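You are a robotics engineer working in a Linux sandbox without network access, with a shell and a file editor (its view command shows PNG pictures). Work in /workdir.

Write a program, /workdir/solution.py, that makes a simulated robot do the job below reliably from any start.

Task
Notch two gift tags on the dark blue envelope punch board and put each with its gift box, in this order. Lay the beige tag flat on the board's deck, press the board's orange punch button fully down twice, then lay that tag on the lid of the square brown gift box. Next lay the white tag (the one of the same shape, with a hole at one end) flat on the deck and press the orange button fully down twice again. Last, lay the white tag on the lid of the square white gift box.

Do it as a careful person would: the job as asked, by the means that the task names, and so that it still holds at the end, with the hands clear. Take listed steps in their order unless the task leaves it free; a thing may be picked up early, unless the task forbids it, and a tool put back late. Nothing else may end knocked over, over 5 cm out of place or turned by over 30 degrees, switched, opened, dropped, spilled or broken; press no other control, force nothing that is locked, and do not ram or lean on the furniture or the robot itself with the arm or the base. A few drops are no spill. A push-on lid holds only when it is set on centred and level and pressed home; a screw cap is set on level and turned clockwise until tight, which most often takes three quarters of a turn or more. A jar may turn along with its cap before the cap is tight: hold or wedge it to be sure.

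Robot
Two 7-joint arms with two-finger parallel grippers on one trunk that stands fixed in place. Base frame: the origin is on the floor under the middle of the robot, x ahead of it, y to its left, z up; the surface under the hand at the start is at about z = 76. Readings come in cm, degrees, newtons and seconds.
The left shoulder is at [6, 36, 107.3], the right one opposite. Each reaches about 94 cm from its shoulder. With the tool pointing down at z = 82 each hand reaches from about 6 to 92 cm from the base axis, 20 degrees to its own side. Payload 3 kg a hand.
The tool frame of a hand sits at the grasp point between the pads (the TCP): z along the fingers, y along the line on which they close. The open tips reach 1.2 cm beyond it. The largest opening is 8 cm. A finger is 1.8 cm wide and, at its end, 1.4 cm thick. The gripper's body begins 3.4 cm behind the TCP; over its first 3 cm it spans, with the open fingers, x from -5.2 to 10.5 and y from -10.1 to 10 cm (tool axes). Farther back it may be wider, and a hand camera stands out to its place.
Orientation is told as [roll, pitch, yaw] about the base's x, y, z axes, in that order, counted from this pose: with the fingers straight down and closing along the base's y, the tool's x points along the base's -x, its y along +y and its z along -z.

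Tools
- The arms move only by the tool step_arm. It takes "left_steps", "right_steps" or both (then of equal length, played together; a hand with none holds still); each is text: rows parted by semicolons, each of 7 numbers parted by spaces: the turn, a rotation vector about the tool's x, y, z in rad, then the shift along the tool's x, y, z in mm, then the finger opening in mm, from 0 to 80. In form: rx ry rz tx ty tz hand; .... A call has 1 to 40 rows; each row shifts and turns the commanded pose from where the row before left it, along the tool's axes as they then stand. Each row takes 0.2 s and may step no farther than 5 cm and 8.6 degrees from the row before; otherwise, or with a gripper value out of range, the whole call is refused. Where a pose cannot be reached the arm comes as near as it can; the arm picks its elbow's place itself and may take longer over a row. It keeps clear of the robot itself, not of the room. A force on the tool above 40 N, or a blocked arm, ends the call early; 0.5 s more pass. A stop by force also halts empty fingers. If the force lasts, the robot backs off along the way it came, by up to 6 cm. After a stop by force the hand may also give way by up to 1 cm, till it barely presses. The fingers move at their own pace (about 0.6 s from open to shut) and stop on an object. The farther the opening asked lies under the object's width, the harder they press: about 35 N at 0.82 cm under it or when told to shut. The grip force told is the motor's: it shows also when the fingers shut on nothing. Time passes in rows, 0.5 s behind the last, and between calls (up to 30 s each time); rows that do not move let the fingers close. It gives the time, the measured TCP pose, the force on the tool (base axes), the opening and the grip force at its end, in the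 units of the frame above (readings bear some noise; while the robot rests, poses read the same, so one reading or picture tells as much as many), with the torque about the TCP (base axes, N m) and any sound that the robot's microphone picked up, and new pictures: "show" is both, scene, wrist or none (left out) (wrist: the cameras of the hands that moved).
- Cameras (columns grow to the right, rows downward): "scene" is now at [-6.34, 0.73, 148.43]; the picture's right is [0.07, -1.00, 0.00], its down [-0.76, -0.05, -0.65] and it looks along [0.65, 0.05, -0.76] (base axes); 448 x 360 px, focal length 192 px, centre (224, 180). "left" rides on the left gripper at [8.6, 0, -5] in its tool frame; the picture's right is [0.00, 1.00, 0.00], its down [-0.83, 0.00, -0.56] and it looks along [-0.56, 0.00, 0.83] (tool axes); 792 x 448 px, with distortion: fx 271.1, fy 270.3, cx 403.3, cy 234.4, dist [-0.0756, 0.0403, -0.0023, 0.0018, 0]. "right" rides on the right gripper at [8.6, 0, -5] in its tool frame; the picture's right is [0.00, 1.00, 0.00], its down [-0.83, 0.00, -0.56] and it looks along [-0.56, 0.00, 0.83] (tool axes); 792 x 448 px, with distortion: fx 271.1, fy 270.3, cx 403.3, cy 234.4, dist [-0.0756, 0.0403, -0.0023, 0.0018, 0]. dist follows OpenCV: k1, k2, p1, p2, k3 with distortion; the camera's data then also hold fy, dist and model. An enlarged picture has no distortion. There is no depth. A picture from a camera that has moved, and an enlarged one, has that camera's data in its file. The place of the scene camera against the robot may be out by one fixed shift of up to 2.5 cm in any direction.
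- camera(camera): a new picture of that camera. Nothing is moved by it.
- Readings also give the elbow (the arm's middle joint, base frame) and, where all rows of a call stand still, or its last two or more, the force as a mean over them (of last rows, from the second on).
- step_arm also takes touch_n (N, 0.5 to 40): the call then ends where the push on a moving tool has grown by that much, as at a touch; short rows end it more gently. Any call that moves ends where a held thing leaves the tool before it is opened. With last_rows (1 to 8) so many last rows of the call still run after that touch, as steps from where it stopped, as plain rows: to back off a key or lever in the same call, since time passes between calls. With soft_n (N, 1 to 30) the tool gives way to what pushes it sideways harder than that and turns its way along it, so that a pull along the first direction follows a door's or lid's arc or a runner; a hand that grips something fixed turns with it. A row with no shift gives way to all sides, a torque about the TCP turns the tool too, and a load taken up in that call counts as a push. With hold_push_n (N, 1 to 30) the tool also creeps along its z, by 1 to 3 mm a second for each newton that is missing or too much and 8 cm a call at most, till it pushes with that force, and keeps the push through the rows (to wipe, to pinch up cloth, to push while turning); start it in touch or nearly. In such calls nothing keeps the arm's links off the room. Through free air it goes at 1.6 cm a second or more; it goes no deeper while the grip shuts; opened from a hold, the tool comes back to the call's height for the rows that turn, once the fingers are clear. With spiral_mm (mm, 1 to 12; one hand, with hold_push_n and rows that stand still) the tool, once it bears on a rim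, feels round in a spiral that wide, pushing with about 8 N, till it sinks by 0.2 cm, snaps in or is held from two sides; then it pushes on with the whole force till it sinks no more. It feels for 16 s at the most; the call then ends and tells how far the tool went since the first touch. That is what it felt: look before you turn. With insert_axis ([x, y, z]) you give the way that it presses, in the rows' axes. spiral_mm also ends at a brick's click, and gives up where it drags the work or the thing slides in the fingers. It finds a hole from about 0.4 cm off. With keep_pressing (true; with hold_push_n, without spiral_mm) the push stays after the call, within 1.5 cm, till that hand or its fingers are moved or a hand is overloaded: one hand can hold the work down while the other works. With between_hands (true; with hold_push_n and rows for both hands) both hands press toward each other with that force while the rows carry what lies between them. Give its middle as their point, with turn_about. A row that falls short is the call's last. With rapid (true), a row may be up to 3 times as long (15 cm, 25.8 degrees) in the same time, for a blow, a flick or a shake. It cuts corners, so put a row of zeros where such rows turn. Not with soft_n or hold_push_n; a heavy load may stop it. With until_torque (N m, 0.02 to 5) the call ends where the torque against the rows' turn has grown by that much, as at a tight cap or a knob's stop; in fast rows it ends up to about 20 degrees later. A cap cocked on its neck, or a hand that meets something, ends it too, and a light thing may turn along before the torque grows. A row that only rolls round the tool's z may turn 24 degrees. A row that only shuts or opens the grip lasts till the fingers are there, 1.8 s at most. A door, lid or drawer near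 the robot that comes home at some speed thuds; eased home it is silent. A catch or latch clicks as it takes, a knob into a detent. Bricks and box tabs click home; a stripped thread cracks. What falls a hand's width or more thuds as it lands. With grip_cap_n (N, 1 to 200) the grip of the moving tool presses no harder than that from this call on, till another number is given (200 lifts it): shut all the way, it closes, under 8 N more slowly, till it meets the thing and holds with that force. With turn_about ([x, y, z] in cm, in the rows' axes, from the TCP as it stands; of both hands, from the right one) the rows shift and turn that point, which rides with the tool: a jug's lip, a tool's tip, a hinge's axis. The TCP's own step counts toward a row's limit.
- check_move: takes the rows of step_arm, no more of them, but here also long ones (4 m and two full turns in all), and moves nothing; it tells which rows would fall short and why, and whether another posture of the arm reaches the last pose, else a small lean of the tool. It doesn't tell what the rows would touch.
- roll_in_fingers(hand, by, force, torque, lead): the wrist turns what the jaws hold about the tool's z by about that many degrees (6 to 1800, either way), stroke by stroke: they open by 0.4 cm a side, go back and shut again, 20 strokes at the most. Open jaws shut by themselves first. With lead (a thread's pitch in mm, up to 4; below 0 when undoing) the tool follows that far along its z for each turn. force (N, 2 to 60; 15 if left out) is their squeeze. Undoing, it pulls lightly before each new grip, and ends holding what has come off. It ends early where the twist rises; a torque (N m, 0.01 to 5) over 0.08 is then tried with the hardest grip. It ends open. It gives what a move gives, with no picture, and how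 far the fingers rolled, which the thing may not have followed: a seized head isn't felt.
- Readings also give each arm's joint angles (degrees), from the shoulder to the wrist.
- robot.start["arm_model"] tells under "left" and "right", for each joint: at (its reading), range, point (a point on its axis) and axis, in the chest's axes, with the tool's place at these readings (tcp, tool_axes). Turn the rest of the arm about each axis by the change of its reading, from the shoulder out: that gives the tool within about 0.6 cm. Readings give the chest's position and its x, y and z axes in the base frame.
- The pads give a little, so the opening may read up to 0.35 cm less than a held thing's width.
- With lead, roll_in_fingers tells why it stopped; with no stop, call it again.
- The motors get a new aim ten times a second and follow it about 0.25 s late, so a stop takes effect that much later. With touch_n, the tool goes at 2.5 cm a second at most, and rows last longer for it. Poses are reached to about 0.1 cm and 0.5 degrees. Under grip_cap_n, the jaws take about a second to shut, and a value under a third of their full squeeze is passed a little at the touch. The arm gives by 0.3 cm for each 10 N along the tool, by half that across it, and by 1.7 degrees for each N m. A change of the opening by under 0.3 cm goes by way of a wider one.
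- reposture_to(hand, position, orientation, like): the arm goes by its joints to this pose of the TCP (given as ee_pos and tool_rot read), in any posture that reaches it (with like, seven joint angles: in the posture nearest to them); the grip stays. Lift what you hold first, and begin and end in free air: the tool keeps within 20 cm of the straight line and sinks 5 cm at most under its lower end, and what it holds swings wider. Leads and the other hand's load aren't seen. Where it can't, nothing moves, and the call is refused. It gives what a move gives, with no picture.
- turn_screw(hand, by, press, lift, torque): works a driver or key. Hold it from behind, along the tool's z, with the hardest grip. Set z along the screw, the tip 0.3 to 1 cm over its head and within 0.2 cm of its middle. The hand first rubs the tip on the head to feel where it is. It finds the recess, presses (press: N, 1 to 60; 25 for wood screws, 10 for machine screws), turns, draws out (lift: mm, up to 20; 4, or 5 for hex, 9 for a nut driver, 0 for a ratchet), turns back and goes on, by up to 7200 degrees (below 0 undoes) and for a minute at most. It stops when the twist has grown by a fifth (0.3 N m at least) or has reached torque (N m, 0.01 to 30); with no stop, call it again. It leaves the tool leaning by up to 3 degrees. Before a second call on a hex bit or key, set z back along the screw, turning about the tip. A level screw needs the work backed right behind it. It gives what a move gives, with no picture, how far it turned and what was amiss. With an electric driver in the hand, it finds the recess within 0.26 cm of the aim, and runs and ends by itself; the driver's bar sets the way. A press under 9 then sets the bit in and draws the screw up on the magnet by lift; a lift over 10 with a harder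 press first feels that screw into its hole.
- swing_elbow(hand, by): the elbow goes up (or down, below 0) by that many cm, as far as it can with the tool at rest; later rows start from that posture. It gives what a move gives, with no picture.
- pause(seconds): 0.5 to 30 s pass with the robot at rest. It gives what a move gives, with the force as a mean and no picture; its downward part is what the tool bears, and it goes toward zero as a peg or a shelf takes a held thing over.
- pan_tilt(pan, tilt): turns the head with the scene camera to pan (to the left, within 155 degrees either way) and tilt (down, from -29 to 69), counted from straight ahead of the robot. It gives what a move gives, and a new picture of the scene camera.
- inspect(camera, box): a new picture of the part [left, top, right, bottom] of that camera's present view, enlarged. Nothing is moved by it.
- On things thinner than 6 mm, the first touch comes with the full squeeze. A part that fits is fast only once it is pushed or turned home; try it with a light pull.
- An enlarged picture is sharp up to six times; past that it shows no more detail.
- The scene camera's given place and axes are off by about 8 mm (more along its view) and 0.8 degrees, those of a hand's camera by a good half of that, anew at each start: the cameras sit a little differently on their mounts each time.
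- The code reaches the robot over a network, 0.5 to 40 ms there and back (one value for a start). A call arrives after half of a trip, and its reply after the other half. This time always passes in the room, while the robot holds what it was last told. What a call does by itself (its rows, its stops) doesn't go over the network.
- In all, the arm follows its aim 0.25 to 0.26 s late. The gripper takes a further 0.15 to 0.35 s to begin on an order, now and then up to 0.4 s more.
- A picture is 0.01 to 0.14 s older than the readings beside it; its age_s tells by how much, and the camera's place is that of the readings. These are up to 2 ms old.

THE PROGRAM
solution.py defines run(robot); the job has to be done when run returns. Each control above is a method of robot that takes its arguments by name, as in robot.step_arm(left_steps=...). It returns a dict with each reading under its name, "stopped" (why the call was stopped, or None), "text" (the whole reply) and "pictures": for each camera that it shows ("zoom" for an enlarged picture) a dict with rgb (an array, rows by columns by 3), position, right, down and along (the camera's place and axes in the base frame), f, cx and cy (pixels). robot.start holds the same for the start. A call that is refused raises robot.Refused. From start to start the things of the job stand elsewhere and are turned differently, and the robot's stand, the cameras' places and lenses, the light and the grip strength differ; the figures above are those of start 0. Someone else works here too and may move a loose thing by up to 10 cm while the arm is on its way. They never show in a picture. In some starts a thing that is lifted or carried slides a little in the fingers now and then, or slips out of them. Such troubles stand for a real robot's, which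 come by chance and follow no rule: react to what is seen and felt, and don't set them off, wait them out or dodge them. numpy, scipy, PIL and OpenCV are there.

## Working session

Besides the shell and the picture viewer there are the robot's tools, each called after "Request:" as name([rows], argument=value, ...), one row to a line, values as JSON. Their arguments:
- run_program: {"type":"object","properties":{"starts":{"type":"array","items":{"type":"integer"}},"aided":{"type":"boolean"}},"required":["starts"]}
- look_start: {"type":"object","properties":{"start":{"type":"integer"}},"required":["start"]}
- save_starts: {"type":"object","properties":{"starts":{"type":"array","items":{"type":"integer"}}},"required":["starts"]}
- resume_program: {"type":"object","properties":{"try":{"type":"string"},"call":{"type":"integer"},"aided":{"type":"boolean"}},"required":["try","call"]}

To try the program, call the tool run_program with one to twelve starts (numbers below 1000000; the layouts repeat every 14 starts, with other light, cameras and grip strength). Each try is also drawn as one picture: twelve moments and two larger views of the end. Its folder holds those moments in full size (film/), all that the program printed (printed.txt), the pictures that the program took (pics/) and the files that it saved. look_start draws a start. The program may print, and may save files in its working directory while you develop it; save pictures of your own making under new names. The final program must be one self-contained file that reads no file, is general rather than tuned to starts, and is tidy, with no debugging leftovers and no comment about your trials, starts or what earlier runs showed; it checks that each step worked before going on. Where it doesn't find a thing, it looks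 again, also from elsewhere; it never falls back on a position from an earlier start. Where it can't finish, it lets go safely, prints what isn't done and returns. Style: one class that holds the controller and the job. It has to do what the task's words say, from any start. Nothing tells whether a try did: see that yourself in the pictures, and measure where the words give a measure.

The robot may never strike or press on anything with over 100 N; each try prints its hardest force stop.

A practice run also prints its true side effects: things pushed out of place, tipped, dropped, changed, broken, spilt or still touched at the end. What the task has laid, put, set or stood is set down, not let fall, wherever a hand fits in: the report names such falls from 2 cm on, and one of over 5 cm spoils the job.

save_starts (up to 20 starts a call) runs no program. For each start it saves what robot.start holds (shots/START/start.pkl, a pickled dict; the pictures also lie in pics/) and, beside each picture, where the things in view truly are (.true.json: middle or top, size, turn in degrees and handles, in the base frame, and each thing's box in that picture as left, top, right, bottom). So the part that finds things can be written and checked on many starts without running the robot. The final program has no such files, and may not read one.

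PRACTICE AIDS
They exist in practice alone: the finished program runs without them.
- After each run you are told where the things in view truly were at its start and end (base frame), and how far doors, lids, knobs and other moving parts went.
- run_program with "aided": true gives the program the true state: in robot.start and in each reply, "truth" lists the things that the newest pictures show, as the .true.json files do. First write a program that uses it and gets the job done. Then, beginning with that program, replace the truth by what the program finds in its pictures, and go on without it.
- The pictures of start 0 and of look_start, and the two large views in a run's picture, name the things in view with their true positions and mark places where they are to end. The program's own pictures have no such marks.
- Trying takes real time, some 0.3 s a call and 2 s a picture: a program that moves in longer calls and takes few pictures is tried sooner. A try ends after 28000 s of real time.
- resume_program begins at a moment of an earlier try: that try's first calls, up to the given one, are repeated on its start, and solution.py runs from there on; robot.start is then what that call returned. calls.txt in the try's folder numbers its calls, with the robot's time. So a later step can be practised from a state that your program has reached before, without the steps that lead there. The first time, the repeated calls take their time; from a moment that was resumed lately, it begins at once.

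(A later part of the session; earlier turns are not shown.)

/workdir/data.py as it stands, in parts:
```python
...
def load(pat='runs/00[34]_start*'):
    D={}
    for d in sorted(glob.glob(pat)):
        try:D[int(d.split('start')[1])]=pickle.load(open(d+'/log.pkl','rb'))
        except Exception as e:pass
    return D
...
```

Request:
run_program(starts=[2002,2003,2004,2005,2006,2007,2008])

```text
start 2002: the program ran to its end; ended at 368 s after 167 calls; force stops 0; side effects: none; picture: runs/021_start2002/film.png
truly, at the start (base frame, cm): chipboard tag middle [54.1, 9.9, 76.1], turned 116.0 degrees; punch board deck top [74.0, 0.3, 77.2], turned -90.0 degrees; orange punch button middle [82.5, -1.7, 79.1], slid to -0.0 (shut 0.0, open 0.8); brown gift box lid top [55.0, -14.0, 79.7], turned -90.0 degrees; chipboard tag middle [55.1, 22.4, 76.1], turned -168.0 degrees; white gift box lid top [55.0, -27.0, 79.7], turned -90.0 degrees; gift box lid middle [55.0, -27.0, 78.9], turned -90.0 degrees; gift box lid middle [55.0, -14.0, 78.9], turned -90.0 degrees; gift box middle [55.0, -27.0, 77.7], turned -90.0 degrees; gift box middle [55.0, -14.0, 77.7], turned -90.0 degrees; circle punch lever middle [69.7, -32.6, 80.2], turned to -0.0 degrees (shut 0.0, open 7.0); circle punch middle [70.3, -32.5, 77.5], turned -86.0 degrees; card square middle [70.4, 33.5, 76.3]; heart punch lever middle [70.4, -43.5, 80.3], turned to -0.0 degrees (shut 0.0, open 7.0); craft mat middle [78.1, 31.5, 76.1], turned -86.0 degrees; scoring tool middle [79.7, -18.0, 76.7], turned 13.0 degrees
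truly, at the end (base frame, cm): chipboard tag middle [54.9, -13.8, 79.8], turned 0.0 degrees; punch board deck top [74.0, 0.3, 77.2], turned -90.0 degrees; orange punch button middle [82.5, -1.7, 79.1], slid to -0.0 (shut 0.0, open 0.8); brown gift box lid top [55.0, -14.0, 79.7], turned -90.0 degrees; chipboard tag middle [54.8, -26.9, 79.8], turned 0.0 degrees; white gift box lid top [55.0, -27.0, 79.7], turned -90.0 degrees; gift box lid middle [55.0, -27.0, 78.9], turned -90.0 degrees; gift box middle [55.0, -27.0, 77.7], turned -90.0 degrees; card square middle [50.0, 55.0, 76.0]; gift box lid middle [55.0, -14.0, 78.9], turned -90.0 degrees; gift box middle [55.0, -14.0, 77.7], turned -90.0 degrees; circle punch lever middle [69.7, -32.6, 80.2], turned to -0.0 degrees (shut 0.0, open 7.0); heart punch lever middle [70.4, -43.5, 80.3], turned to -0.0 degrees (shut 0.0, open 7.0); card square middle [70.4, 33.5, 76.3]; circle punch middle [70.3, -32.5, 77.5], turned -86.0 degrees; heart punch middle [70.8, -43.5, 77.5], turned -95.0 degrees
truly, parts that move: orange punch button slides from 0 (shut) to 8 (open) mm: -0 at the start, -0 to 8 on the way, -0 at the end; circle punch lever turns from 0 (shut) to 7 (open) degrees: -0 at the start, -0 to -0 on the way, -0 at the end; heart punch lever turns from 0 (shut) to 7 (open) degrees: -0 at the start, -0 to -0 on the way, -0 at the end; kitchen scale tare button slides from 0 (shut) to 2 (open) mm: -0 at the start, -0 to -0 on the way, -0 at the end; flower embosser lever turns from 0 (shut) to 7 (open) degrees: -0 at the start, -0 to -0 on the way, -0 at the end
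Both tags are notched and lie on their boxes.

start 2003: the program ran to its end; ended at 378 s after 175 calls; force stops 0; side effects: none; picture: runs/021_start2003/film.png
truly, at the start (base frame, cm): chipboard tag middle [42.7, 6.6, 76.1], turned -31.0 degrees; punch board deck top [69.0, 0.3, 77.2], turned -90.0 degrees; orange punch button middle [77.5, -1.7, 79.1], slid to -0.0 (shut 0.0, open 0.8); brown gift box lid top [50.0, -14.0, 79.7], turned -90.0 degrees; chipboard tag middle [52.0, 30.2, 76.1], turned 107.0 degrees; white gift box lid top [50.0, -27.0, 79.7], turned -90.0 degrees; circle punch lever middle [64.7, -32.6, 80.2], turned to -0.0 degrees (shut 0.0, open 7.0); gift box lid middle [50.0, -27.0, 78.9], turned -90.0 degrees; card square middle [65.4, 33.6, 76.3]; gift box middle [50.0, -27.0, 77.7], turned -90.0 degrees; gift box lid middle [50.0, -14.0, 78.9], turned -90.0 degrees; circle punch middle [65.4, -32.5, 77.5], turned -86.0 degrees; craft mat middle [73.1, 31.5, 76.1], turned -86.0 degrees; gift box middle [50.0, -14.0, 77.7], turned -90.0 degrees; heart punch lever middle [65.4, -43.4, 80.3], turned to -0.0 degrees (shut 0.0, open 7.0); scoring tool middle [74.7, -17.9, 76.7], turned 13.0 degrees
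truly, at the end (base frame, cm): chipboard tag middle [49.7, -14.0, 79.8], turned -180.0 degrees; punch board deck top [69.0, 0.3, 77.2], turned -90.0 degrees; orange punch button middle [77.4, -1.7, 79.1], slid to -0.0 (shut 0.0, open 0.8); brown gift box lid top [50.0, -14.0, 79.7], turned -90.0 degrees; chipboard tag middle [49.9, -27.2, 79.8], turned 0.0 degrees; white gift box lid top [50.0, -27.0, 79.7], turned -90.0 degrees; gift box lid middle [50.0, -27.0, 78.9], turned -90.0 degrees; gift box middle [50.0, -27.0, 77.7], turned -90.0 degrees; card square middle [45.0, 55.0, 76.0]; circle punch lever middle [64.7, -32.6, 80.2], turned to -0.0 degrees (shut 0.0, open 7.0); gift box lid middle [50.0, -14.0, 78.9], turned -90.0 degrees; heart punch lever middle [65.4, -43.4, 80.3], turned to -0.0 degrees (shut 0.0, open 7.0); gift box middle [50.0, -14.0, 77.7], turned -90.0 degrees; card square middle [65.4, 33.6, 76.3]; circle punch middle [65.4, -32.5, 77.5], turned -86.0 degrees; heart punch middle [65.9, -43.5, 77.5], turned -95.0 degrees
truly, parts that move: orange punch button slides from 0 (shut) to 8 (open) mm: -0 at the start, -0 to 8 on the way, -0 at the end; circle punch lever turns from 0 (shut) to 7 (open) degrees: -0 at the start, -0 to -0 on the way, -0 at the end; heart punch lever turns from 0 (shut) to 7 (open) degrees: -0 at the start, -0 to -0 on the way, -0 at the end; kitchen scale tare button slides from 0 (shut) to 2 (open) mm: -0 at the start, -0 to -0 on the way, -0 at the end; flower embosser lever turns from 0 (shut) to 7 (open) degrees: -0 at the start, -0 to -0 on the way, -0 at the end
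Both tags are notched and lie on their boxes.

start 2004: the program ran to its end; ended at 370 s after 174 calls; force stops 0; side effects: none; picture: runs/021_start2004/film.png
truly, at the start (base frame, cm): chipboard tag middle [56.5, 12.5, 76.1], turned 67.0 degrees; punch board deck top [79.0, 5.3, 77.2], turned -90.0 degrees; orange punch button middle [87.5, 3.3, 79.1], slid to -0.0 (shut 0.0, open 0.8); brown gift box lid top [60.0, -9.0, 79.7], turned -90.0 degrees; chipboard tag middle [56.8, 22.5, 76.1], turned 173.0 degrees; white gift box lid top [60.0, -22.0, 79.7], turned -90.0 degrees; gift box lid middle [60.0, -22.0, 78.9], turned -90.0 degrees; gift box middle [60.0, -22.0, 77.7], turned -90.0 degrees; gift box lid middle [60.0, -9.0, 78.9], turned -90.0 degrees; circle punch lever middle [74.7, -27.6, 80.2], turned to -0.0 degrees (shut 0.0, open 7.0); gift box middle [60.0, -9.0, 77.7], turned -90.0 degrees; circle punch middle [75.3, -27.5, 77.5], turned -86.0 degrees; heart punch lever middle [75.4, -38.5, 80.3], turned to -0.0 degrees (shut 0.0, open 7.0); card square middle [75.4, 38.5, 76.3]; heart punch middle [75.8, -38.5, 77.5], turned -95.0 degrees; scoring tool middle [84.7, -13.0, 76.7], turned 13.0 degrees
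truly, at the end (base frame, cm): chipboard tag middle [59.8, -9.0, 79.8], turned 0.0 degrees; punch board deck top [79.0, 5.3, 77.2], turned -90.0 degrees; orange punch button middle [87.4, 3.3, 79.1], slid to -0.0 (shut 0.0, open 0.8); brown gift box lid top [60.0, -9.0, 79.7], turned -90.0 degrees; chipboard tag middle [59.8, -21.9, 79.8], turned 0.0 degrees; white gift box lid top [60.0, -22.0, 79.7], turned -90.0 degrees; gift box lid middle [60.0, -22.0, 78.9], turned -90.0 degrees; gift box middle [60.0, -22.0, 77.7], turned -90.0 degrees; card square middle [55.0, 60.0, 76.0]; gift box lid middle [60.0, -9.0, 78.9], turned -90.0 degrees; heart punch lever middle [75.4, -38.5, 80.3], turned to -0.0 degrees (shut 0.0, open 7.0); circle punch lever middle [74.7, -27.6, 80.2], turned to -0.0 degrees (shut 0.0, open 7.0)
truly, parts that move: orange punch button slides from 0 (shut) to 8 (open) mm: -0 at the start, -0 to 8 on the way, -0 at the end; circle punch lever turns from 0 (shut) to 7 (open) degrees: -0 at the start, -0 to -0 on the way, -0 at the end; heart punch lever turns from 0 (shut) to 7 (open) degrees: -0 at the start, -0 to -0 on the way, -0 at the end; flower embosser lever turns from 0 (shut) to 7 (open) degrees: -0 at the start, -0 to -0 on the way, -0 at the end
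Both tags are notched and lie on their boxes.

start 2005: the program ran to its end; ended at 347 s after 162 calls; force stops 0; side effects: none; picture: runs/021_start2005/film.png
truly, at the start (base frame, cm): chipboard tag middle [52.0, 12.7, 76.1], turned 75.0 degrees; punch board deck top [79.0, 0.3, 77.2], turned -90.0 degrees; orange punch button middle [87.5, -1.7, 79.1], slid to -0.0 (shut 0.0, open 0.8); brown gift box lid top [60.0, -14.0, 79.7], turned -90.0 degrees; chipboard tag middle [61.3, 23.6, 76.1], turned -5.0 degrees; white gift box lid top [60.0, -27.0, 79.7], turned -90.0 degrees; gift box lid middle [60.0, -27.0, 78.9], turned -90.0 degrees; gift box middle [60.0, -27.0, 77.7], turned -90.0 degrees; circle punch lever middle [74.7, -32.6, 80.2], turned to -0.0 degrees (shut 0.0, open 7.0); gift box lid middle [60.0, -14.0, 78.9], turned -90.0 degrees; gift box middle [60.0, -14.0, 77.7], turned -90.0 degrees; circle punch middle [75.4, -32.5, 77.5], turned -86.0 degrees; heart punch lever middle [75.4, -43.4, 80.3], turned to -0.0 degrees (shut 0.0, open 7.0); card square middle [75.4, 33.6, 76.3]; heart punch middle [75.9, -43.5, 77.5], turned -95.0 degrees; flower embosser lever middle [76.3, -55.1, 80.8], turned to -0.0 degrees (shut 0.0, open 7.0)
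truly, at the end (base frame, cm): chipboard tag middle [59.9, -13.9, 79.8], turned 0.0 degrees; punch board deck top [79.0, 0.3, 77.2], turned -90.0 degrees; brown gift box lid top [60.0, -14.0, 79.7], turned -90.0 degrees; chipboard tag middle [59.9, -27.0, 79.8], turned 180.0 degrees; white gift box lid top [60.0, -27.0, 79.7], turned -90.0 degrees; gift box lid middle [60.0, -27.0, 78.9], turned -90.0 degrees; gift box middle [60.0, -27.0, 77.7], turned -90.0 degrees; card square middle [55.0, 55.0, 76.0]; gift box lid middle [60.0, -14.0, 78.9], turned -90.0 degrees; gift box middle [60.0, -14.0, 77.7], turned -90.0 degrees; circle punch lever middle [74.7, -32.6, 80.2], turned to -0.0 degrees (shut 0.0, open 7.0); heart punch lever middle [75.4, -43.4, 80.3], turned to -0.0 degrees (shut 0.0, open 7.0)
truly, parts that move: orange punch button slides from 0 (shut) to 8 (open) mm: -0 at the start, -0 to 8 on the way, -0 at the end; circle punch lever turns from 0 (shut) to 7 (open) degrees: -0 at the start, -0 to -0 on the way, -0 at the end; heart punch lever turns from 0 (shut) to 7 (open) degrees: -0 at the start, -0 to -0 on the way, -0 at the end; flower embosser lever turns from 0 (shut) to 7 (open) degrees: -0 at the start, -0 to -0 on the way, -0 at the end; kitchen scale tare button slides from 0 (shut) to 2 (open) mm: -0 at the start, -0 to -0 on the way, -0 at the end; green ink pad lid turns from 0 (shut) to 180 (open) degrees: -0 at the start, -0 to -0 on the way, -0 at the end
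Both tags are notched and lie on their boxes.

start 2006: the program ran to its end; ended at 281 s after 137 calls; force stops 0; side effects: none; picture: runs/021_start2006/film.png
truly, at the start (base frame, cm): chipboard tag middle [40.4, 7.8, 76.1], turned 140.0 degrees; punch board deck top [69.0, 0.3, 77.2], turned -90.0 degrees; orange punch button middle [77.5, -1.7, 79.1], slid to -0.0 (shut 0.0, open 0.8); brown gift box lid top [50.0, -14.0, 79.7], turned -90.0 degrees; chipboard tag middle [53.2, 12.6, 76.1], turned -97.0 degrees; white gift box lid top [50.0, -27.0, 79.7], turned -90.0 degrees; gift box lid middle [50.0, -27.0, 78.9], turned -90.0 degrees; circle punch lever middle [64.7, -32.6, 80.2], turned to -0.0 degrees (shut 0.0, open 7.0); gift box middle [50.0, -27.0, 77.7], turned -90.0 degrees; gift box lid middle [50.0, -14.0, 78.9], turned -90.0 degrees; circle punch middle [65.4, -32.5, 77.5], turned -86.0 degrees; gift box middle [50.0, -14.0, 77.7], turned -90.0 degrees; heart punch lever middle [65.4, -43.4, 80.3], turned to -0.0 degrees (shut 0.0, open 7.0); heart punch middle [65.9, -43.5, 77.5], turned -95.0 degrees; scoring tool middle [74.7, -17.9, 76.7], turned 13.0 degrees; card square middle [65.4, 33.6, 76.3]
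truly, at the end (base frame, cm): chipboard tag middle [50.1, -13.8, 79.8], turned 0.0 degrees; punch board deck top [69.0, 0.3, 77.2], turned -90.0 degrees; orange punch button middle [77.4, -1.7, 79.1], slid to -0.0 (shut 0.0, open 0.8); brown gift box lid top [50.0, -14.0, 79.7], turned -90.0 degrees; chipboard tag middle [49.9, -27.4, 79.8], turned -180.0 degrees; white gift box lid top [50.0, -27.0, 79.7], turned -90.0 degrees; gift box lid middle [50.0, -27.0, 78.9], turned -90.0 degrees; gift box middle [50.0, -27.0, 77.7], turned -90.0 degrees; card square middle [45.0, 55.0, 76.0]; circle punch lever middle [64.7, -32.6, 80.2], turned to -0.0 degrees (shut 0.0, open 7.0); gift box lid middle [50.0, -14.0, 78.9], turned -90.0 degrees; heart punch lever middle [65.4, -43.4, 80.3], turned to -0.0 degrees (shut 0.0, open 7.0); gift box middle [50.0, -14.0, 77.7], turned -90.0 degrees; card square middle [65.4, 33.6, 76.3]; circle punch middle [65.4, -32.5, 77.5], turned -86.0 degrees; heart punch middle [65.9, -43.5, 77.5], turned -95.0 degrees
truly, parts that move: orange punch button slides from 0 (shut) to 8 (open) mm: -0 at the start, -0 to 8 on the way, -0 at the end; circle punch lever turns from 0 (shut) to 7 (open) degrees: -0 at the start, -0 to -0 on the way, -0 at the end; heart punch lever turns from 0 (shut) to 7 (open) degrees: -0 at the start, -0 to -0 on the way, -0 at the end; kitchen scale tare button slides from 0 (shut) to 2 (open) mm: -0 at the start, -0 to -0 on the way, -0 at the end; flower embosser lever turns from 0 (shut) to 7 (open) degrees: -0 at the start, -0 to -0 on the way, -0 at the end
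Both tags are notched and lie on their boxes.

start 2007: the program ran to its end; ended at 320 s after 152 calls; force stops 0; side effects: none; picture: runs/021_start2007/film.png
truly, at the start (base frame, cm): chipboard tag middle [51.2, -1.4, 76.1], turned -79.0 degrees; punch board deck top [74.0, 0.3, 77.2], turned -90.0 degrees; orange punch button middle [82.5, -1.7, 79.1], slid to -0.0 (shut 0.0, open 0.8); brown gift box lid top [55.0, -14.0, 79.7], turned -90.0 degrees; chipboard tag middle [60.2, 7.2, 76.1], turned 112.0 degrees; white gift box lid top [55.0, -27.0, 79.7], turned -90.0 degrees; gift box lid middle [55.0, -27.0, 78.9], turned -90.0 degrees; gift box lid middle [55.0, -14.0, 78.9], turned -90.0 degrees; gift box middle [55.0, -27.0, 77.7], turned -90.0 degrees; gift box middle [55.0, -14.0, 77.7], turned -90.0 degrees; circle punch lever middle [69.7, -32.6, 80.2], turned to -0.0 degrees (shut 0.0, open 7.0); card square middle [70.4, 33.6, 76.3]; circle punch middle [70.4, -32.5, 77.5], turned -86.0 degrees; craft mat middle [78.1, 31.5, 76.1], turned -86.0 degrees; envelope punch board middle [76.6, -1.8, 77.5], turned -90.0 degrees; heart punch lever middle [70.4, -43.4, 80.3], turned to -0.0 degrees (shut 0.0, open 7.0)
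truly, at the end (base frame, cm): chipboard tag middle [54.9, -13.9, 79.8], turned 180.0 degrees; punch board deck top [73.9, 0.3, 77.2], turned -90.0 degrees; orange punch button middle [82.4, -1.7, 79.1], slid to -0.0 (shut 0.0, open 0.8); brown gift box lid top [55.0, -14.0, 79.7], turned -90.0 degrees; chipboard tag middle [54.9, -27.1, 79.8], turned 0.0 degrees; white gift box lid top [55.0, -27.0, 79.7], turned -90.0 degrees; gift box lid middle [55.0, -27.0, 78.9], turned -90.0 degrees; gift box middle [55.0, -27.0, 77.7], turned -90.0 degrees; card square middle [50.0, 55.0, 76.0]; gift box lid middle [55.0, -14.0, 78.9], turned -90.0 degrees; gift box middle [55.0, -14.0, 77.7], turned -90.0 degrees; circle punch lever middle [69.7, -32.6, 80.2], turned to -0.0 degrees (shut 0.0, open 7.0); heart punch lever middle [70.4, -43.4, 80.3], turned to -0.0 degrees (shut 0.0, open 7.0); circle punch middle [70.4, -32.5, 77.5], turned -86.0 degrees; card square middle [70.4, 33.6, 76.3]; heart punch middle [70.9, -43.5, 77.5], turned -95.0 degrees
truly, parts that move: orange punch button slides from 0 (shut) to 8 (open) mm: -0 at the start, -0 to 8 on the way, -0 at the end; circle punch lever turns from 0 (shut) to 7 (open) degrees: -0 at the start, -0 to -0 on the way, -0 at the end; heart punch lever turns from 0 (shut) to 7 (open) degrees: -0 at the start, -0 to -0 on the way, -0 at the end; kitchen scale tare button slides from 0 (shut) to 2 (open) mm: -0 at the start, -0 to -0 on the way, -0 at the end; flower embosser lever turns from 0 (shut) to 7 (open) degrees: -0 at the start, -0 to -0 on the way, -0 at the end
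Both tags are notched and lie on their boxes.

start 2008: the program ran to its end; ended at 291 s after 135 calls; force stops 0; side effects: none; picture: runs/021_start2008/film.png
truly, at the start (base frame, cm): chipboard tag middle [48.3, 0.1, 76.1], turned 98.0 degrees; punch board deck top [74.0, 0.3, 77.2], turned -90.0 degrees; orange punch button middle [82.5, -1.7, 79.1], slid to -0.0 (shut 0.0, open 0.8); brown gift box lid top [55.0, -14.0, 79.7], turned -90.0 degrees; chipboard tag middle [52.2, 19.5, 76.1], turned 119.0 degrees; white gift box lid top [55.0, -27.0, 79.7], turned -90.0 degrees; gift box lid middle [55.0, -27.0, 78.9], turned -90.0 degrees; gift box lid middle [55.0, -14.0, 78.9], turned -90.0 degrees; gift box middle [55.0, -27.0, 77.7], turned -90.0 degrees; gift box middle [55.0, -14.0, 77.7], turned -90.0 degrees; circle punch lever middle [69.7, -32.6, 80.2], turned to -0.0 degrees (shut 0.0, open 7.0); card square middle [70.4, 33.5, 76.3]; circle punch middle [70.3, -32.5, 77.5], turned -86.0 degrees; envelope punch board middle [76.6, -1.8, 77.5], turned -90.0 degrees; heart punch lever middle [70.4, -43.5, 80.3], turned to -0.0 degrees (shut 0.0, open 7.0); scoring tool middle [79.7, -18.0, 76.7], turned 13.0 degrees
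truly, at the end (base frame, cm): chipboard tag middle [54.9, -14.0, 79.8], turned 0.0 degrees; punch board deck top [74.0, 0.3, 77.2], turned -90.0 degrees; orange punch button middle [82.4, -1.7, 79.1], slid to -0.0 (shut 0.0, open 0.8); brown gift box lid top [55.0, -13.9, 79.7], turned -90.0 degrees; chipboard tag middle [54.9, -27.2, 79.8], turned 0.0 degrees; white gift box lid top [55.0, -27.0, 79.7], turned -90.0 degrees; gift box lid middle [55.0, -27.0, 78.9], turned -90.0 degrees; gift box middle [55.0, -27.0, 77.7], turned -90.0 degrees; card square middle [50.0, 55.0, 76.0]; gift box lid middle [55.0, -13.9, 78.9], turned -90.0 degrees; gift box middle [55.0, -14.0, 77.7], turned -90.0 degrees; circle punch lever middle [69.7, -32.6, 80.2], turned to -0.0 degrees (shut 0.0, open 7.0); heart punch lever middle [70.4, -43.5, 80.3], turned to -0.0 degrees (shut 0.0, open 7.0); card square middle [70.4, 33.5, 76.3]; circle punch middle [70.3, -32.5, 77.5], turned -86.0 degrees; heart punch middle [70.8, -43.5, 77.5], turned -95.0 degrees
truly, parts that move: orange punch button slides from 0 (shut) to 8 (open) mm: -0 at the start, -0 to 8 on the way, -0 at the end; circle punch lever turns from 0 (shut) to 7 (open) degrees: -0 at the start, -0 to -0 on the way, -0 at the end; heart punch lever turns from 0 (shut) to 7 (open) degrees: -0 at the start, -0 to -0 on the way, -0 at the end; kitchen scale tare button slides from 0 (shut) to 2 (open) mm: -0 at the start, -0 to -0 on the way, -0 at the end; flower embosser lever turns from 0 (shut) to 7 (open) degrees: -0 at the start, -0 to -0 on the way, -0 at the end
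Both tags are notched and lie on their boxes.
```

Request:
run_program(starts=[2009,2010,2011,2012,2013,2014,2015])

```text
start 2009: the program ran to its end; ended at 273 s after 134 calls; force stops 0; side effects: none; picture: runs/022_start2009/film.png
truly, at the start (base frame, cm): chipboard tag middle [47.0, -3.1, 76.1], turned 54.0 degrees; punch board deck top [69.0, 0.3, 77.2], turned -90.0 degrees; orange punch button middle [77.5, -1.7, 79.1], slid to -0.0 (shut 0.0, open 0.8); brown gift box lid top [50.0, -14.0, 79.7], turned -90.0 degrees; chipboard tag middle [49.5, 10.6, 76.1], turned -106.0 degrees; white gift box lid top [50.0, -27.0, 79.7], turned -90.0 degrees; gift box lid middle [50.0, -27.0, 78.9], turned -90.0 degrees; circle punch lever middle [64.7, -32.6, 80.2], turned to -0.0 degrees (shut 0.0, open 7.0); gift box middle [50.0, -27.0, 77.7], turned -90.0 degrees; gift box lid middle [50.0, -14.0, 78.9], turned -90.0 degrees; card square middle [65.4, 33.6, 76.3]; circle punch middle [65.4, -32.5, 77.5], turned -86.0 degrees; heart punch lever middle [65.4, -43.4, 80.3], turned to -0.0 degrees (shut 0.0, open 7.0); envelope punch board middle [71.6, -1.8, 77.5], turned -90.0 degrees; gift box middle [50.0, -14.0, 77.7], turned -90.0 degrees; craft mat middle [73.1, 31.5, 76.1], turned -86.0 degrees
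truly, at the end (base frame, cm): chipboard tag middle [49.9, -13.9, 79.8], turned 0.0 degrees; punch board deck top [68.9, 0.3, 77.2], turned -90.0 degrees; orange punch button middle [77.4, -1.7, 79.1], slid to -0.0 (shut 0.0, open 0.8); brown gift box lid top [50.0, -14.0, 79.7], turned -90.0 degrees; chipboard tag middle [49.9, -27.0, 79.8], turned 179.0 degrees; white gift box lid top [50.0, -27.0, 79.7], turned -90.0 degrees; gift box lid middle [50.0, -27.0, 78.9], turned -90.0 degrees; gift box middle [50.0, -27.0, 77.7], turned -90.0 degrees; card square middle [45.0, 55.0, 76.0]; circle punch lever middle [64.7, -32.6, 80.2], turned to -0.0 degrees (shut 0.0, open 7.0); heart punch lever middle [65.4, -43.4, 80.3], turned to -0.0 degrees (shut 0.0, open 7.0); gift box lid middle [50.0, -14.0, 78.9], turned -90.0 degrees; gift box middle [50.0, -14.0, 77.7], turned -90.0 degrees; card square middle [65.4, 33.6, 76.3]; circle punch middle [65.4, -32.5, 77.5], turned -86.0 degrees; heart punch middle [65.9, -43.5, 77.5], turned -95.0 degrees
truly, parts that move: orange punch button slides from 0 (shut) to 8 (open) mm: -0 at the start, -0 to 8 on the way, -0 at the end; circle punch lever turns from 0 (shut) to 7 (open) degrees: -0 at the start, -0 to -0 on the way, -0 at the end; heart punch lever turns from 0 (shut) to 7 (open) degrees: -0 at the start, -0 to -0 on the way, -0 at the end; kitchen scale tare button slides from 0 (shut) to 2 (open) mm: -0 at the start, -0 to -0 on the way, -0 at the end; flower embosser lever turns from 0 (shut) to 7 (open) degrees: -0 at the start, -0 to -0 on the way, -0 at the end
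Both tags are notched and lie on their boxes.

start 2010: the program ran to its end; ended at 466 s after 188 calls; force stops 0; side effects: none; picture: runs/022_start2010/film.png
truly, at the start (base frame, cm): chipboard tag middle [46.1, 2.4, 76.1], turned -17.0 degrees; punch board deck top [74.0, 0.3, 77.2], turned -90.0 degrees; orange punch button middle [82.5, -1.7, 79.1], slid to -0.0 (shut 0.0, open 0.8); brown gift box lid top [55.0, -14.0, 79.7], turned -90.0 degrees; chipboard tag middle [57.3, 8.8, 76.1], turned 10.0 degrees; white gift box lid top [55.0, -27.0, 79.7], turned -90.0 degrees; circle punch lever middle [69.7, -32.6, 80.2], turned to -0.0 degrees (shut 0.0, open 7.0); gift box lid middle [55.0, -27.0, 78.9], turned -90.0 degrees; heart punch lever middle [70.4, -43.5, 80.3], turned to -0.0 degrees (shut 0.0, open 7.0); gift box middle [55.0, -27.0, 77.7], turned -90.0 degrees; circle punch middle [70.3, -32.5, 77.5], turned -86.0 degrees; gift box lid middle [55.0, -14.0, 78.9], turned -90.0 degrees; heart punch middle [70.8, -43.5, 77.5], turned -95.0 degrees; gift box middle [55.0, -14.0, 77.7], turned -90.0 degrees; flower embosser lever middle [71.3, -55.1, 80.8], turned to -0.0 degrees (shut 0.0, open 7.0); scoring tool middle [79.7, -18.0, 76.7], turned 13.0 degrees
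truly, at the end (base frame, cm): chipboard tag middle [55.0, -14.1, 79.8], turned 180.0 degrees; punch board deck top [73.9, 0.3, 77.2], turned -90.0 degrees; orange punch button middle [82.3, -1.7, 79.1], slid to -0.0 (shut 0.0, open 0.8); brown gift box lid top [55.0, -14.0, 79.7], turned -90.0 degrees; chipboard tag middle [54.8, -27.1, 79.8], turned 179.0 degrees; white gift box lid top [55.0, -27.0, 79.7], turned -90.0 degrees; gift box lid middle [55.0, -27.0, 78.9], turned -90.0 degrees; gift box middle [55.0, -27.0, 77.7], turned -90.0 degrees; card square middle [50.0, 55.0, 76.0]; gift box lid middle [55.0, -14.0, 78.9], turned -90.0 degrees; gift box middle [55.0, -14.0, 77.7], turned -90.0 degrees; circle punch lever middle [69.7, -32.6, 80.2], turned to -0.0 degrees (shut 0.0, open 7.0); heart punch lever middle [70.4, -43.5, 80.3], turned to -0.0 degrees (shut 0.0, open 7.0); circle punch middle [70.3, -32.5, 77.5], turned -86.0 degrees; card square middle [70.4, 33.5, 76.3]; heart punch middle [70.8, -43.5, 77.5], turned -95.0 degrees
truly, parts that move: orange punch button slides from 0 (shut) to 8 (open) mm: -0 at the start, -0 to 8 on the way, -0 at the end; circle punch lever turns from 0 (shut) to 7 (open) degrees: -0 at the start, -0 to -0 on the way, -0 at the end; heart punch lever turns from 0 (shut) to 7 (open) degrees: -0 at the start, -0 to -0 on the way, -0 at the end; flower embosser lever turns from 0 (shut) to 7 (open) degrees: -0 at the start, -0 to -0 on the way, -0 at the end; kitchen scale tare button slides from 0 (shut) to 2 (open) mm: -0 at the start, -0 to -0 on the way, -0 at the end; green ink pad lid turns from 0 (shut) to 180 (open) degrees: -0 at the start, -0 to -0 on the way, -0 at the end
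Both tags are notched and lie on their boxes.

start 2011: the program ran to its end; ended at 292 s after 136 calls; force stops 0; side effects: none; picture: runs/022_start2011/film.png
truly, at the start (base frame, cm): chipboard tag middle [45.4, -7.3, 76.1], turned 87.0 degrees; punch board deck top [74.0, 0.3, 77.2], turned -90.0 degrees; orange punch button middle [82.5, -1.7, 79.1], slid to -0.0 (shut 0.0, open 0.8); brown gift box lid top [55.0, -14.0, 79.7], turned -90.0 degrees; chipboard tag middle [53.0, 12.6, 76.1], turned 42.0 degrees; white gift box lid top [55.0, -27.0, 79.7], turned -90.0 degrees; gift box lid middle [55.0, -27.0, 78.9], turned -90.0 degrees; card square middle [70.4, 33.6, 76.3]; gift box middle [55.0, -27.0, 77.7], turned -90.0 degrees; gift box lid middle [55.0, -14.0, 78.9], turned -90.0 degrees; craft mat middle [78.1, 31.5, 76.1], turned -86.0 degrees; circle punch lever middle [69.7, -32.6, 80.2], turned to -0.0 degrees (shut 0.0, open 7.0); gift box middle [55.0, -14.0, 77.7], turned -90.0 degrees; circle punch middle [70.4, -32.5, 77.5], turned -86.0 degrees; card square middle [84.4, 35.1, 76.3]; heart punch lever middle [70.4, -43.4, 80.3], turned to -0.0 degrees (shut 0.0, open 7.0)
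truly, at the end (base frame, cm): chipboard tag middle [55.0, -14.0, 79.8], turned 0.0 degrees; punch board deck top [73.9, 0.3, 77.2], turned -90.0 degrees; orange punch button middle [82.4, -1.8, 79.1], slid to -0.0 (shut 0.0, open 0.8); brown gift box lid top [54.9, -14.0, 79.7], turned -90.0 degrees; chipboard tag middle [54.8, -26.7, 79.8], turned 180.0 degrees; white gift box lid top [55.1, -27.0, 79.7], turned -90.0 degrees; gift box lid middle [55.1, -27.0, 78.9], turned -90.0 degrees; gift box middle [55.1, -27.0, 77.7], turned -90.0 degrees; card square middle [50.0, 55.0, 76.0]; gift box lid middle [54.9, -14.0, 78.9], turned -90.0 degrees; gift box middle [54.9, -14.0, 77.7], turned -90.0 degrees; circle punch lever middle [69.7, -32.6, 80.2], turned to -0.0 degrees (shut 0.0, open 7.0); heart punch lever middle [70.4, -43.4, 80.3], turned to -0.0 degrees (shut 0.0, open 7.0); card square middle [70.4, 33.6, 76.3]; circle punch middle [70.4, -32.5, 77.5], turned -86.0 degrees; heart punch middle [70.9, -43.5, 77.5], turned -95.0 degrees
truly, parts that move: orange punch button slides from 0 (shut) to 8 (open) mm: -0 at the start, -0 to 8 on the way, -0 at the end; circle punch lever turns from 0 (shut) to 7 (open) degrees: -0 at the start, -0 to -0 on the way, -0 at the end; heart punch lever turns from 0 (shut) to 7 (open) degrees: -0 at the start, -0 to -0 on the way, -0 at the end; kitchen scale tare button slides from 0 (shut) to 2 (open) mm: -0 at the start, -0 to -0 on the way, -0 at the end; flower embosser lever turns from 0 (shut) to 7 (open) degrees: -0 at the start, -0 to -0 on the way, -0 at the end
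Both tags are notched and lie on their boxes.

start 2012: the program ran to its end; ended at 328 s after 151 calls; force stops 0; side effects: none; picture: runs/022_start2012/film.png
truly, at the start (base frame, cm): chipboard tag middle [65.7, 2.6, 76.1], turned -77.0 degrees; punch board deck top [79.0, 0.3, 77.2], turned -90.0 degrees; orange punch button middle [87.5, -1.7, 79.1], slid to -0.0 (shut 0.0, open 0.8); brown gift box lid top [60.0, -14.0, 79.7], turned -90.0 degrees; chipboard tag middle [51.9, 4.7, 76.1], turned -111.0 degrees; white gift box lid top [60.0, -27.0, 79.7], turned -90.0 degrees; gift box lid middle [60.0, -27.0, 78.9], turned -90.0 degrees; card square middle [75.4, 33.6, 76.3]; gift box middle [60.0, -27.0, 77.7], turned -90.0 degrees; gift box lid middle [60.0, -14.0, 78.9], turned -90.0 degrees; gift box middle [60.0, -14.0, 77.7], turned -90.0 degrees; craft mat middle [83.1, 31.5, 76.1], turned -86.0 degrees; circle punch lever middle [74.7, -32.6, 80.2], turned to -0.0 degrees (shut 0.0, open 7.0); card square middle [55.0, 55.0, 76.0]; ruler middle [84.0, 45.5, 76.1], turned 2.0 degrees; card square middle [89.4, 35.1, 76.3]
truly, at the end (base frame, cm): chipboard tag middle [59.8, -14.0, 79.8], turned 179.0 degrees; punch board deck top [79.0, 0.3, 77.2], turned -90.0 degrees; orange punch button middle [87.4, -1.7, 79.1], slid to -0.0 (shut 0.0, open 0.8); brown gift box lid top [60.0, -14.0, 79.7], turned -90.0 degrees; chipboard tag middle [60.0, -27.0, 79.8], turned 179.0 degrees; white gift box lid top [60.0, -27.0, 79.7], turned -90.0 degrees; gift box lid middle [60.0, -27.0, 78.9], turned -90.0 degrees; gift box middle [60.0, -27.0, 77.7], turned -90.0 degrees; card square middle [55.0, 55.0, 76.0]; gift box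 lid middle [60.0, -14.0, 78.9], turned -90.0 degrees; gift box middle [60.0, -14.0, 77.7], turned -90.0 degrees; circle punch lever middle [74.7, -32.6, 80.2], turned to -0.0 degrees (shut 0.0, open 7.0); heart punch lever middle [75.4, -43.4, 80.3], turned to -0.0 degrees (shut 0.0, open 7.0)
truly, parts that move: orange punch button slides from 0 (shut) to 8 (open) mm: -0 at the start, -0 to 8 on the way, -0 at the end; circle punch lever turns from 0 (shut) to 7 (open) degrees: -0 at the start, -0 to -0 on the way, -0 at the end; kitchen scale tare button slides from 0 (shut) to 2 (open) mm: -0 at the start, -0 to -0 on the way, -0 at the end; heart punch lever turns from 0 (shut) to 7 (open) degrees: -0 at the start, -0 to -0 on the way, -0 at the end; flower embosser lever turns from 0 (shut) to 7 (open) degrees: -0 at the start, -0 to -0 on the way, -0 at the end
Both tags are notched and lie on their boxes.

start 2013: the program ran to its end; ended at 292 s after 136 calls; force stops 0; side effects: none; picture: runs/022_start2013/film.png
truly, at the start (base frame, cm): chipboard tag middle [54.6, 1.9, 76.1], turned -73.0 degrees; punch board deck top [79.0, 0.3, 77.2], turned -90.0 degrees; orange punch button middle [87.5, -1.7, 79.1], slid to -0.0 (shut 0.0, open 0.8); brown gift box lid top [60.0, -14.0, 79.7], turned -90.0 degrees; chipboard tag middle [46.1, 9.6, 76.1], turned 112.0 degrees; white gift box lid top [60.0, -27.0, 79.7], turned -90.0 degrees; gift box lid middle [60.0, -27.0, 78.9], turned -90.0 degrees; gift box middle [60.0, -27.0, 77.7], turned -90.0 degrees; circle punch lever middle [74.7, -32.6, 80.2], turned to -0.0 degrees (shut 0.0, open 7.0); gift box lid middle [60.0, -14.0, 78.9], turned -90.0 degrees; heart punch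 lever middle [75.4, -43.5, 80.3], turned to -0.0 degrees (shut 0.0, open 7.0); circle punch middle [75.3, -32.5, 77.5], turned -86.0 degrees; gift box middle [60.0, -14.0, 77.7], turned -90.0 degrees; heart punch middle [75.8, -43.5, 77.5], turned -95.0 degrees; flower embosser lever middle [76.3, -55.1, 80.8], turned to -0.0 degrees (shut 0.0, open 7.0); card square middle [75.4, 33.5, 76.3]
truly, at the end (base frame, cm): chipboard tag middle [60.3, -13.9, 79.8], turned 180.0 degrees; punch board deck top [79.0, 0.3, 77.2], turned -90.0 degrees; brown gift box lid top [60.0, -14.0, 79.7], turned -90.0 degrees; chipboard tag middle [59.6, -27.3, 79.8], turned 0.0 degrees; white gift box lid top [60.0, -27.0, 79.7], turned -90.0 degrees; gift box lid middle [60.0, -27.0, 78.9], turned -90.0 degrees; gift box middle [60.0, -27.0, 77.7], turned -90.0 degrees; card square middle [55.0, 55.0, 76.0]; gift box lid middle [60.0, -14.0, 78.9], turned -90.0 degrees; gift box middle [60.0, -14.0, 77.7], turned -90.0 degrees; circle punch lever middle [74.7, -32.6, 80.2], turned to -0.0 degrees (shut 0.0, open 7.0); heart punch lever middle [75.4, -43.5, 80.3], turned to -0.0 degrees (shut 0.0, open 7.0)
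truly, parts that move: orange punch button slides from 0 (shut) to 8 (open) mm: -0 at the start, -0 to 8 on the way, -0 at the end; circle punch lever turns from 0 (shut) to 7 (open) degrees: -0 at the start, -0 to -0 on the way, -0 at the end; heart punch lever turns from 0 (shut) to 7 (open) degrees: -0 at the start, -0 to -0 on the way, -0 at the end; flower embosser lever turns from 0 (shut) to 7 (open) degrees: -0 at the start, -0 to -0 on the way, -0 at the end; green ink pad lid turns from 0 (shut) to 180 (open) degrees: -0 at the start, -0 to -0 on the way, -0 at the end
Both tags are notched and lie on their boxes.

start 2014: the program ran to its end; ended at 314 s after 149 calls; force stops 0; side effects: none; picture: runs/022_start2014/film.png
truly, at the start (base frame, cm): chipboard tag middle [53.2, 6.1, 76.1], turned 38.0 degrees; punch board deck top [69.0, 0.3, 77.2], turned -90.0 degrees; orange punch button middle [77.5, -1.7, 79.1], slid to -0.0 (shut 0.0, open 0.8); brown gift box lid top [50.0, -14.0, 79.7], turned -90.0 degrees; chipboard tag middle [41.0, 8.4, 76.1], turned 103.0 degrees; white gift box lid top [50.0, -27.0, 79.7], turned -90.0 degrees; circle punch lever middle [64.7, -32.6, 80.2], turned to -0.0 degrees (shut 0.0, open 7.0); gift box lid middle [50.0, -27.0, 78.9], turned -90.0 degrees; circle punch middle [65.4, -32.5, 77.5], turned -86.0 degrees; gift box middle [50.0, -27.0, 77.7], turned -90.0 degrees; gift box lid middle [50.0, -14.0, 78.9], turned -90.0 degrees; heart punch lever middle [65.4, -43.4, 80.3], turned to -0.0 degrees (shut 0.0, open 7.0); gift box middle [50.0, -14.0, 77.7], turned -90.0 degrees; scoring tool middle [74.7, -17.9, 76.7], turned 13.0 degrees; heart punch middle [65.9, -43.5, 77.5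], turned -95.0 degrees; card square middle [65.4, 33.6, 76.3]
truly, at the end (base frame, cm): chipboard tag middle [50.0, -14.0, 79.8], turned 179.0 degrees; punch board deck top [69.0, 0.3, 77.2], turned -90.0 degrees; orange punch button middle [77.4, -1.7, 79.1], slid to -0.0 (shut 0.0, open 0.8); brown gift box lid top [50.0, -14.0, 79.7], turned -90.0 degrees; chipboard tag middle [49.9, -27.2, 79.8], turned 0.0 degrees; white gift box lid top [50.0, -27.0, 79.7], turned -90.0 degrees; gift box lid middle [50.0, -27.0, 78.9], turned -90.0 degrees; gift box middle [50.0, -27.0, 77.7], turned -90.0 degrees; card square middle [45.0, 55.0, 76.0]; circle punch lever middle [64.7, -32.6, 80.2], turned to -0.0 degrees (shut 0.0, open 7.0); gift box lid middle [50.0, -14.0, 78.9], turned -90.0 degrees; heart punch lever middle [65.4, -43.4, 80.3], turned to -0.0 degrees (shut 0.0, open 7.0); gift box middle [50.0, -14.0, 77.7], turned -90.0 degrees; circle punch middle [65.4, -32.5, 77.5], turned -86.0 degrees; card square middle [65.4, 33.6, 76.3]; heart punch middle [65.9, -43.5, 77.5], turned -95.0 degrees
truly, parts that move: orange punch button slides from 0 (shut) to 8 (open) mm: -0 at the start, -0 to 8 on the way, -0 at the end; circle punch lever turns from 0 (shut) to 7 (open) degrees: -0 at the start, -0 to -0 on the way, -0 at the end; heart punch lever turns from 0 (shut) to 7 (open) degrees: -0 at the start, -0 to -0 on the way, -0 at the end; kitchen scale tare button slides from 0 (shut) to 2 (open) mm: -0 at the start, -0 to -0 on the way, -0 at the end; flower embosser lever turns from 0 (shut) to 7 (open) degrees: -0 at the start, -0 to -0 on the way, -0 at the end
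Both tags are notched and lie on their boxes.

start 2015: the program ran to its end; ended at 336 s after 147 calls; force stops 0; side effects: none; picture: runs/022_start2015/film.png
truly, at the start (base frame, cm): chipboard tag middle [45.4, -4.4, 76.1], turned -115.0 degrees; punch board deck top [74.0, 5.3, 77.2], turned -90.0 degrees; orange punch button middle [82.5, 3.3, 79.1], slid to -0.0 (shut 0.0, open 0.8); brown gift box lid top [55.0, -9.0, 79.7], turned -90.0 degrees; chipboard tag middle [44.0, 18.2, 76.1], turned -90.0 degrees; white gift box lid top [55.0, -22.0, 79.7], turned -90.0 degrees; gift box lid middle [55.0, -22.0, 78.9], turned -90.0 degrees; gift box middle [55.0, -22.0, 77.7], turned -90.0 degrees; circle punch lever middle [69.7, -27.6, 80.2], turned to -0.0 degrees (shut 0.0, open 7.0); gift box lid middle [55.0, -9.0, 78.9], turned -90.0 degrees; heart punch lever middle [70.4, -38.5, 80.3], turned to -0.0 degrees (shut 0.0, open 7.0); gift box middle [55.0, -9.0, 77.7], turned -90.0 degrees; circle punch middle [70.3, -27.5, 77.5], turned -86.0 degrees; heart punch middle [70.8, -38.5, 77.5], turned -95.0 degrees; flower embosser lever middle [71.3, -50.1, 80.8], turned to -0.0 degrees (shut 0.0, open 7.0); card square middle [70.4, 38.5, 76.3]
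truly, at the end (base frame, cm): chipboard tag middle [54.9, -8.7, 79.8], turned 179.0 degrees; punch board deck top [73.9, 5.3, 77.2], turned -90.0 degrees; orange punch button middle [82.4, 3.4, 79.1], slid to -0.0 (shut 0.0, open 0.8); brown gift box lid top [55.0, -9.0, 79.7], turned -90.0 degrees; chipboard tag middle [55.0, -22.1, 79.8], turned 179.0 degrees; white gift box lid top [55.0, -22.0, 79.7], turned -90.0 degrees; gift box lid middle [55.0, -22.0, 78.9], turned -90.0 degrees; gift box middle [55.0, -22.0, 77.7], turned -90.0 degrees; card square middle [50.0, 60.0, 76.0]; heart punch lever middle [70.4, -38.5, 80.3], turned to -0.0 degrees (shut 0.0, open 7.0); circle punch lever middle [69.7, -27.6, 80.2], turned to -0.0 degrees (shut 0.0, open 7.0); gift box lid middle [55.0, -9.0, 78.9], turned -90.0 degrees; flower embosser lever middle [71.3, -50.1, 80.8], turned to -0.0 degrees (shut 0.0, open 7.0); card square middle [70.4, 38.5, 76.3]; gift box middle [55.0, -9.0, 77.7], turned -90.0 degrees; heart punch middle [70.8, -38.5, 77.5], turned -95.0 degrees
truly, parts that move: orange punch button slides from 0 (shut) to 8 (open) mm: -0 at the start, -0 to 8 on the way, -0 at the end; circle punch lever turns from 0 (shut) to 7 (open) degrees: -0 at the start, -0 to -0 on the way, -0 at the end; heart punch lever turns from 0 (shut) to 7 (open) degrees: -0 at the start, -0 to -0 on the way, -0 at the end; flower embosser lever turns from 0 (shut) to 7 (open) degrees: -0 at the start, -0 to -0 on the way, -0 at the end
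Both tags are notched and lie on their boxes.
```

```bash
cd /workdir && cat > t33.py <<'E'
import glob,json,os,cv2,numpy as np
rows=[]
for run in sorted(glob.glob('runs/021_*')+glob.glob('runs/022_*')):
    fs=sorted(f for f in glob.glob(f'{run}/pics/*.png') if not os.path.basename(f).startswith('000'))
    calls=[l.split() for l in open(f'{run}/calls.txt')]
    cams=[i for i,c in enumerate(calls) if c[3]=='camera'];assert len(cams)==len(fs)
    P=np.array([json.load(open(f[:-3]+'json'))['position'] for f in fs])
    gap=np.diff(cams+[len(calls)])-1
    press=[k for k in range(len(fs)) if gap[k]>=15 and 98.5<P[k,2]<103]
    low=[k for k in range(len(fs)) if P[k,2]<89.5]
    print(run[5:],'pics',len(fs),'press blocks',[(k,int(gap[k])) for k in press],'low looks',len(low),[(k,*P[k,:2].round().astype(int).tolist()) for k in low])
    ims=[]
    for k in (press[0],press[0]+1,press[-1],press[-1]+1,len(fs)-2):
        im=cv2.imread(fs[k])[::-1,::-1];im=np.clip(im[90:370,186:586]*1.2,0,255).astype(np.uint8);im=cv2.resize(im,(160,112),interpolation=cv2.INTER_AREA)
        cv2.putText(im,f"{run[-4:]} {k}",(3,12),0,0.42,(0,255,255),1);ims.append(im)
    rows.append(np.hstack(ims))
cv2.imwrite('v/a.png',np.hstack([np.vstack(rows[:7]),np.full((784,10,3),255,np.uint8),np.vstack(rows[7:])]))
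E
python t33.py
```

```text
021_start2002 pics 35 press blocks [(14, 18), (28, 20)] low looks 8 [(12, 50, 18), (17, 73, -10), (18, 48, -14), (21, 47, 21), (23, 56, 15), (26, 54, 14), (31, 73, -10), (32, 48, -27)]
021_start2003 pics 38 press blocks [(14, 18), (29, 18)] low looks 9 [(12, 35, 11), (17, 68, -10), (19, 32, -6), (20, 43, -14), (23, 49, 38), (27, 49, 29), (32, 69, -10), (34, 37, -9), (35, 43, -27)]
021_start2004 pics 39 press blocks [(17, 20), (29, 19)] low looks 9 [(12, 60, 20), (15, 53, 19), (20, 76, -9), (23, 41, -5), (24, 53, -9), (27, 48, 23), (32, 76, -9), (35, 40, -9), (36, 53, -22)]
021_start2005 pics 34 press blocks [(14, 19), (25, 19)] low looks 8 [(12, 54, 21), (17, 76, -9), (18, 54, -14), (21, 53, 24), (23, 76, -9), (28, 76, -9), (30, 41, -25), (31, 53, -27)]
021_start2006 pics 30 press blocks [(14, 18), (23, 18)] low looks 6 [(12, 34, 14), (17, 69, -9), (18, 43, -14), (21, 54, 21), (26, 69, -10), (27, 43, -27)]
021_start2007 pics 33 press blocks [(17, 20), (26, 20)] low looks 7 [(12, 53, -10), (15, 48, 12), (20, 74, -10), (21, 48, -14), (24, 57, 15), (29, 73, -10), (30, 48, -27)]
021_start2008 pics 30 press blocks [(14, 18), (23, 19)] low looks 6 [(12, 50, -9), (17, 73, -10), (18, 48, -14), (21, 48, 27), (26, 73, -10), (27, 48, -27)]
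022_start2009 pics 30 press blocks [(14, 18), (23, 18)] low looks 6 [(12, 42, -10), (17, 69, -10), (18, 43, -14), (21, 52, 19), (26, 69, -9), (27, 43, -27)]
022_start2010 pics 40 press blocks [(14, 18), (30, 19)] low looks 8 [(12, 38, 5), (17, 73, -9), (18, 48, -14), (21, 49, 8), (28, 60, 9), (33, 74, -9), (36, 68, -9), (37, 48, -27)]
022_start2011 pics 30 press blocks [(14, 18), (23, 19)] low looks 6 [(12, 45, -16), (17, 73, -9), (18, 47, -14), (21, 46, 7), (26, 74, -9), (27, 48, -27)]
022_start2012 pics 33 press blocks [(14, 20), (26, 18)] low looks 7 [(12, 64, 11), (17, 76, -9), (18, 54, -14), (21, 55, 13), (24, 42, -8), (29, 76, -8), (30, 54, -27)]
022_start2013 pics 30 press blocks [(14, 18), (23, 18)] low looks 6 [(12, 52, 10), (17, 76, -9), (18, 53, -14), (21, 43, 17), (26, 77, -9), (27, 53, -27)]
022_start2014 pics 33 press blocks [(14, 18), (23, 18)] low looks 7 [(12, 46, 1), (17, 68, -10), (18, 43, -14), (21, 39, 17), (26, 68, -10), (29, 29, -11), (30, 43, -27)]
022_start2015 pics 31 press blocks [(15, 19), (24, 20)] low looks 6 [(13, 39, -12), (18, 73, -5), (19, 48, -9), (22, 44, 27), (27, 73, -4), (28, 48, -22)]
```

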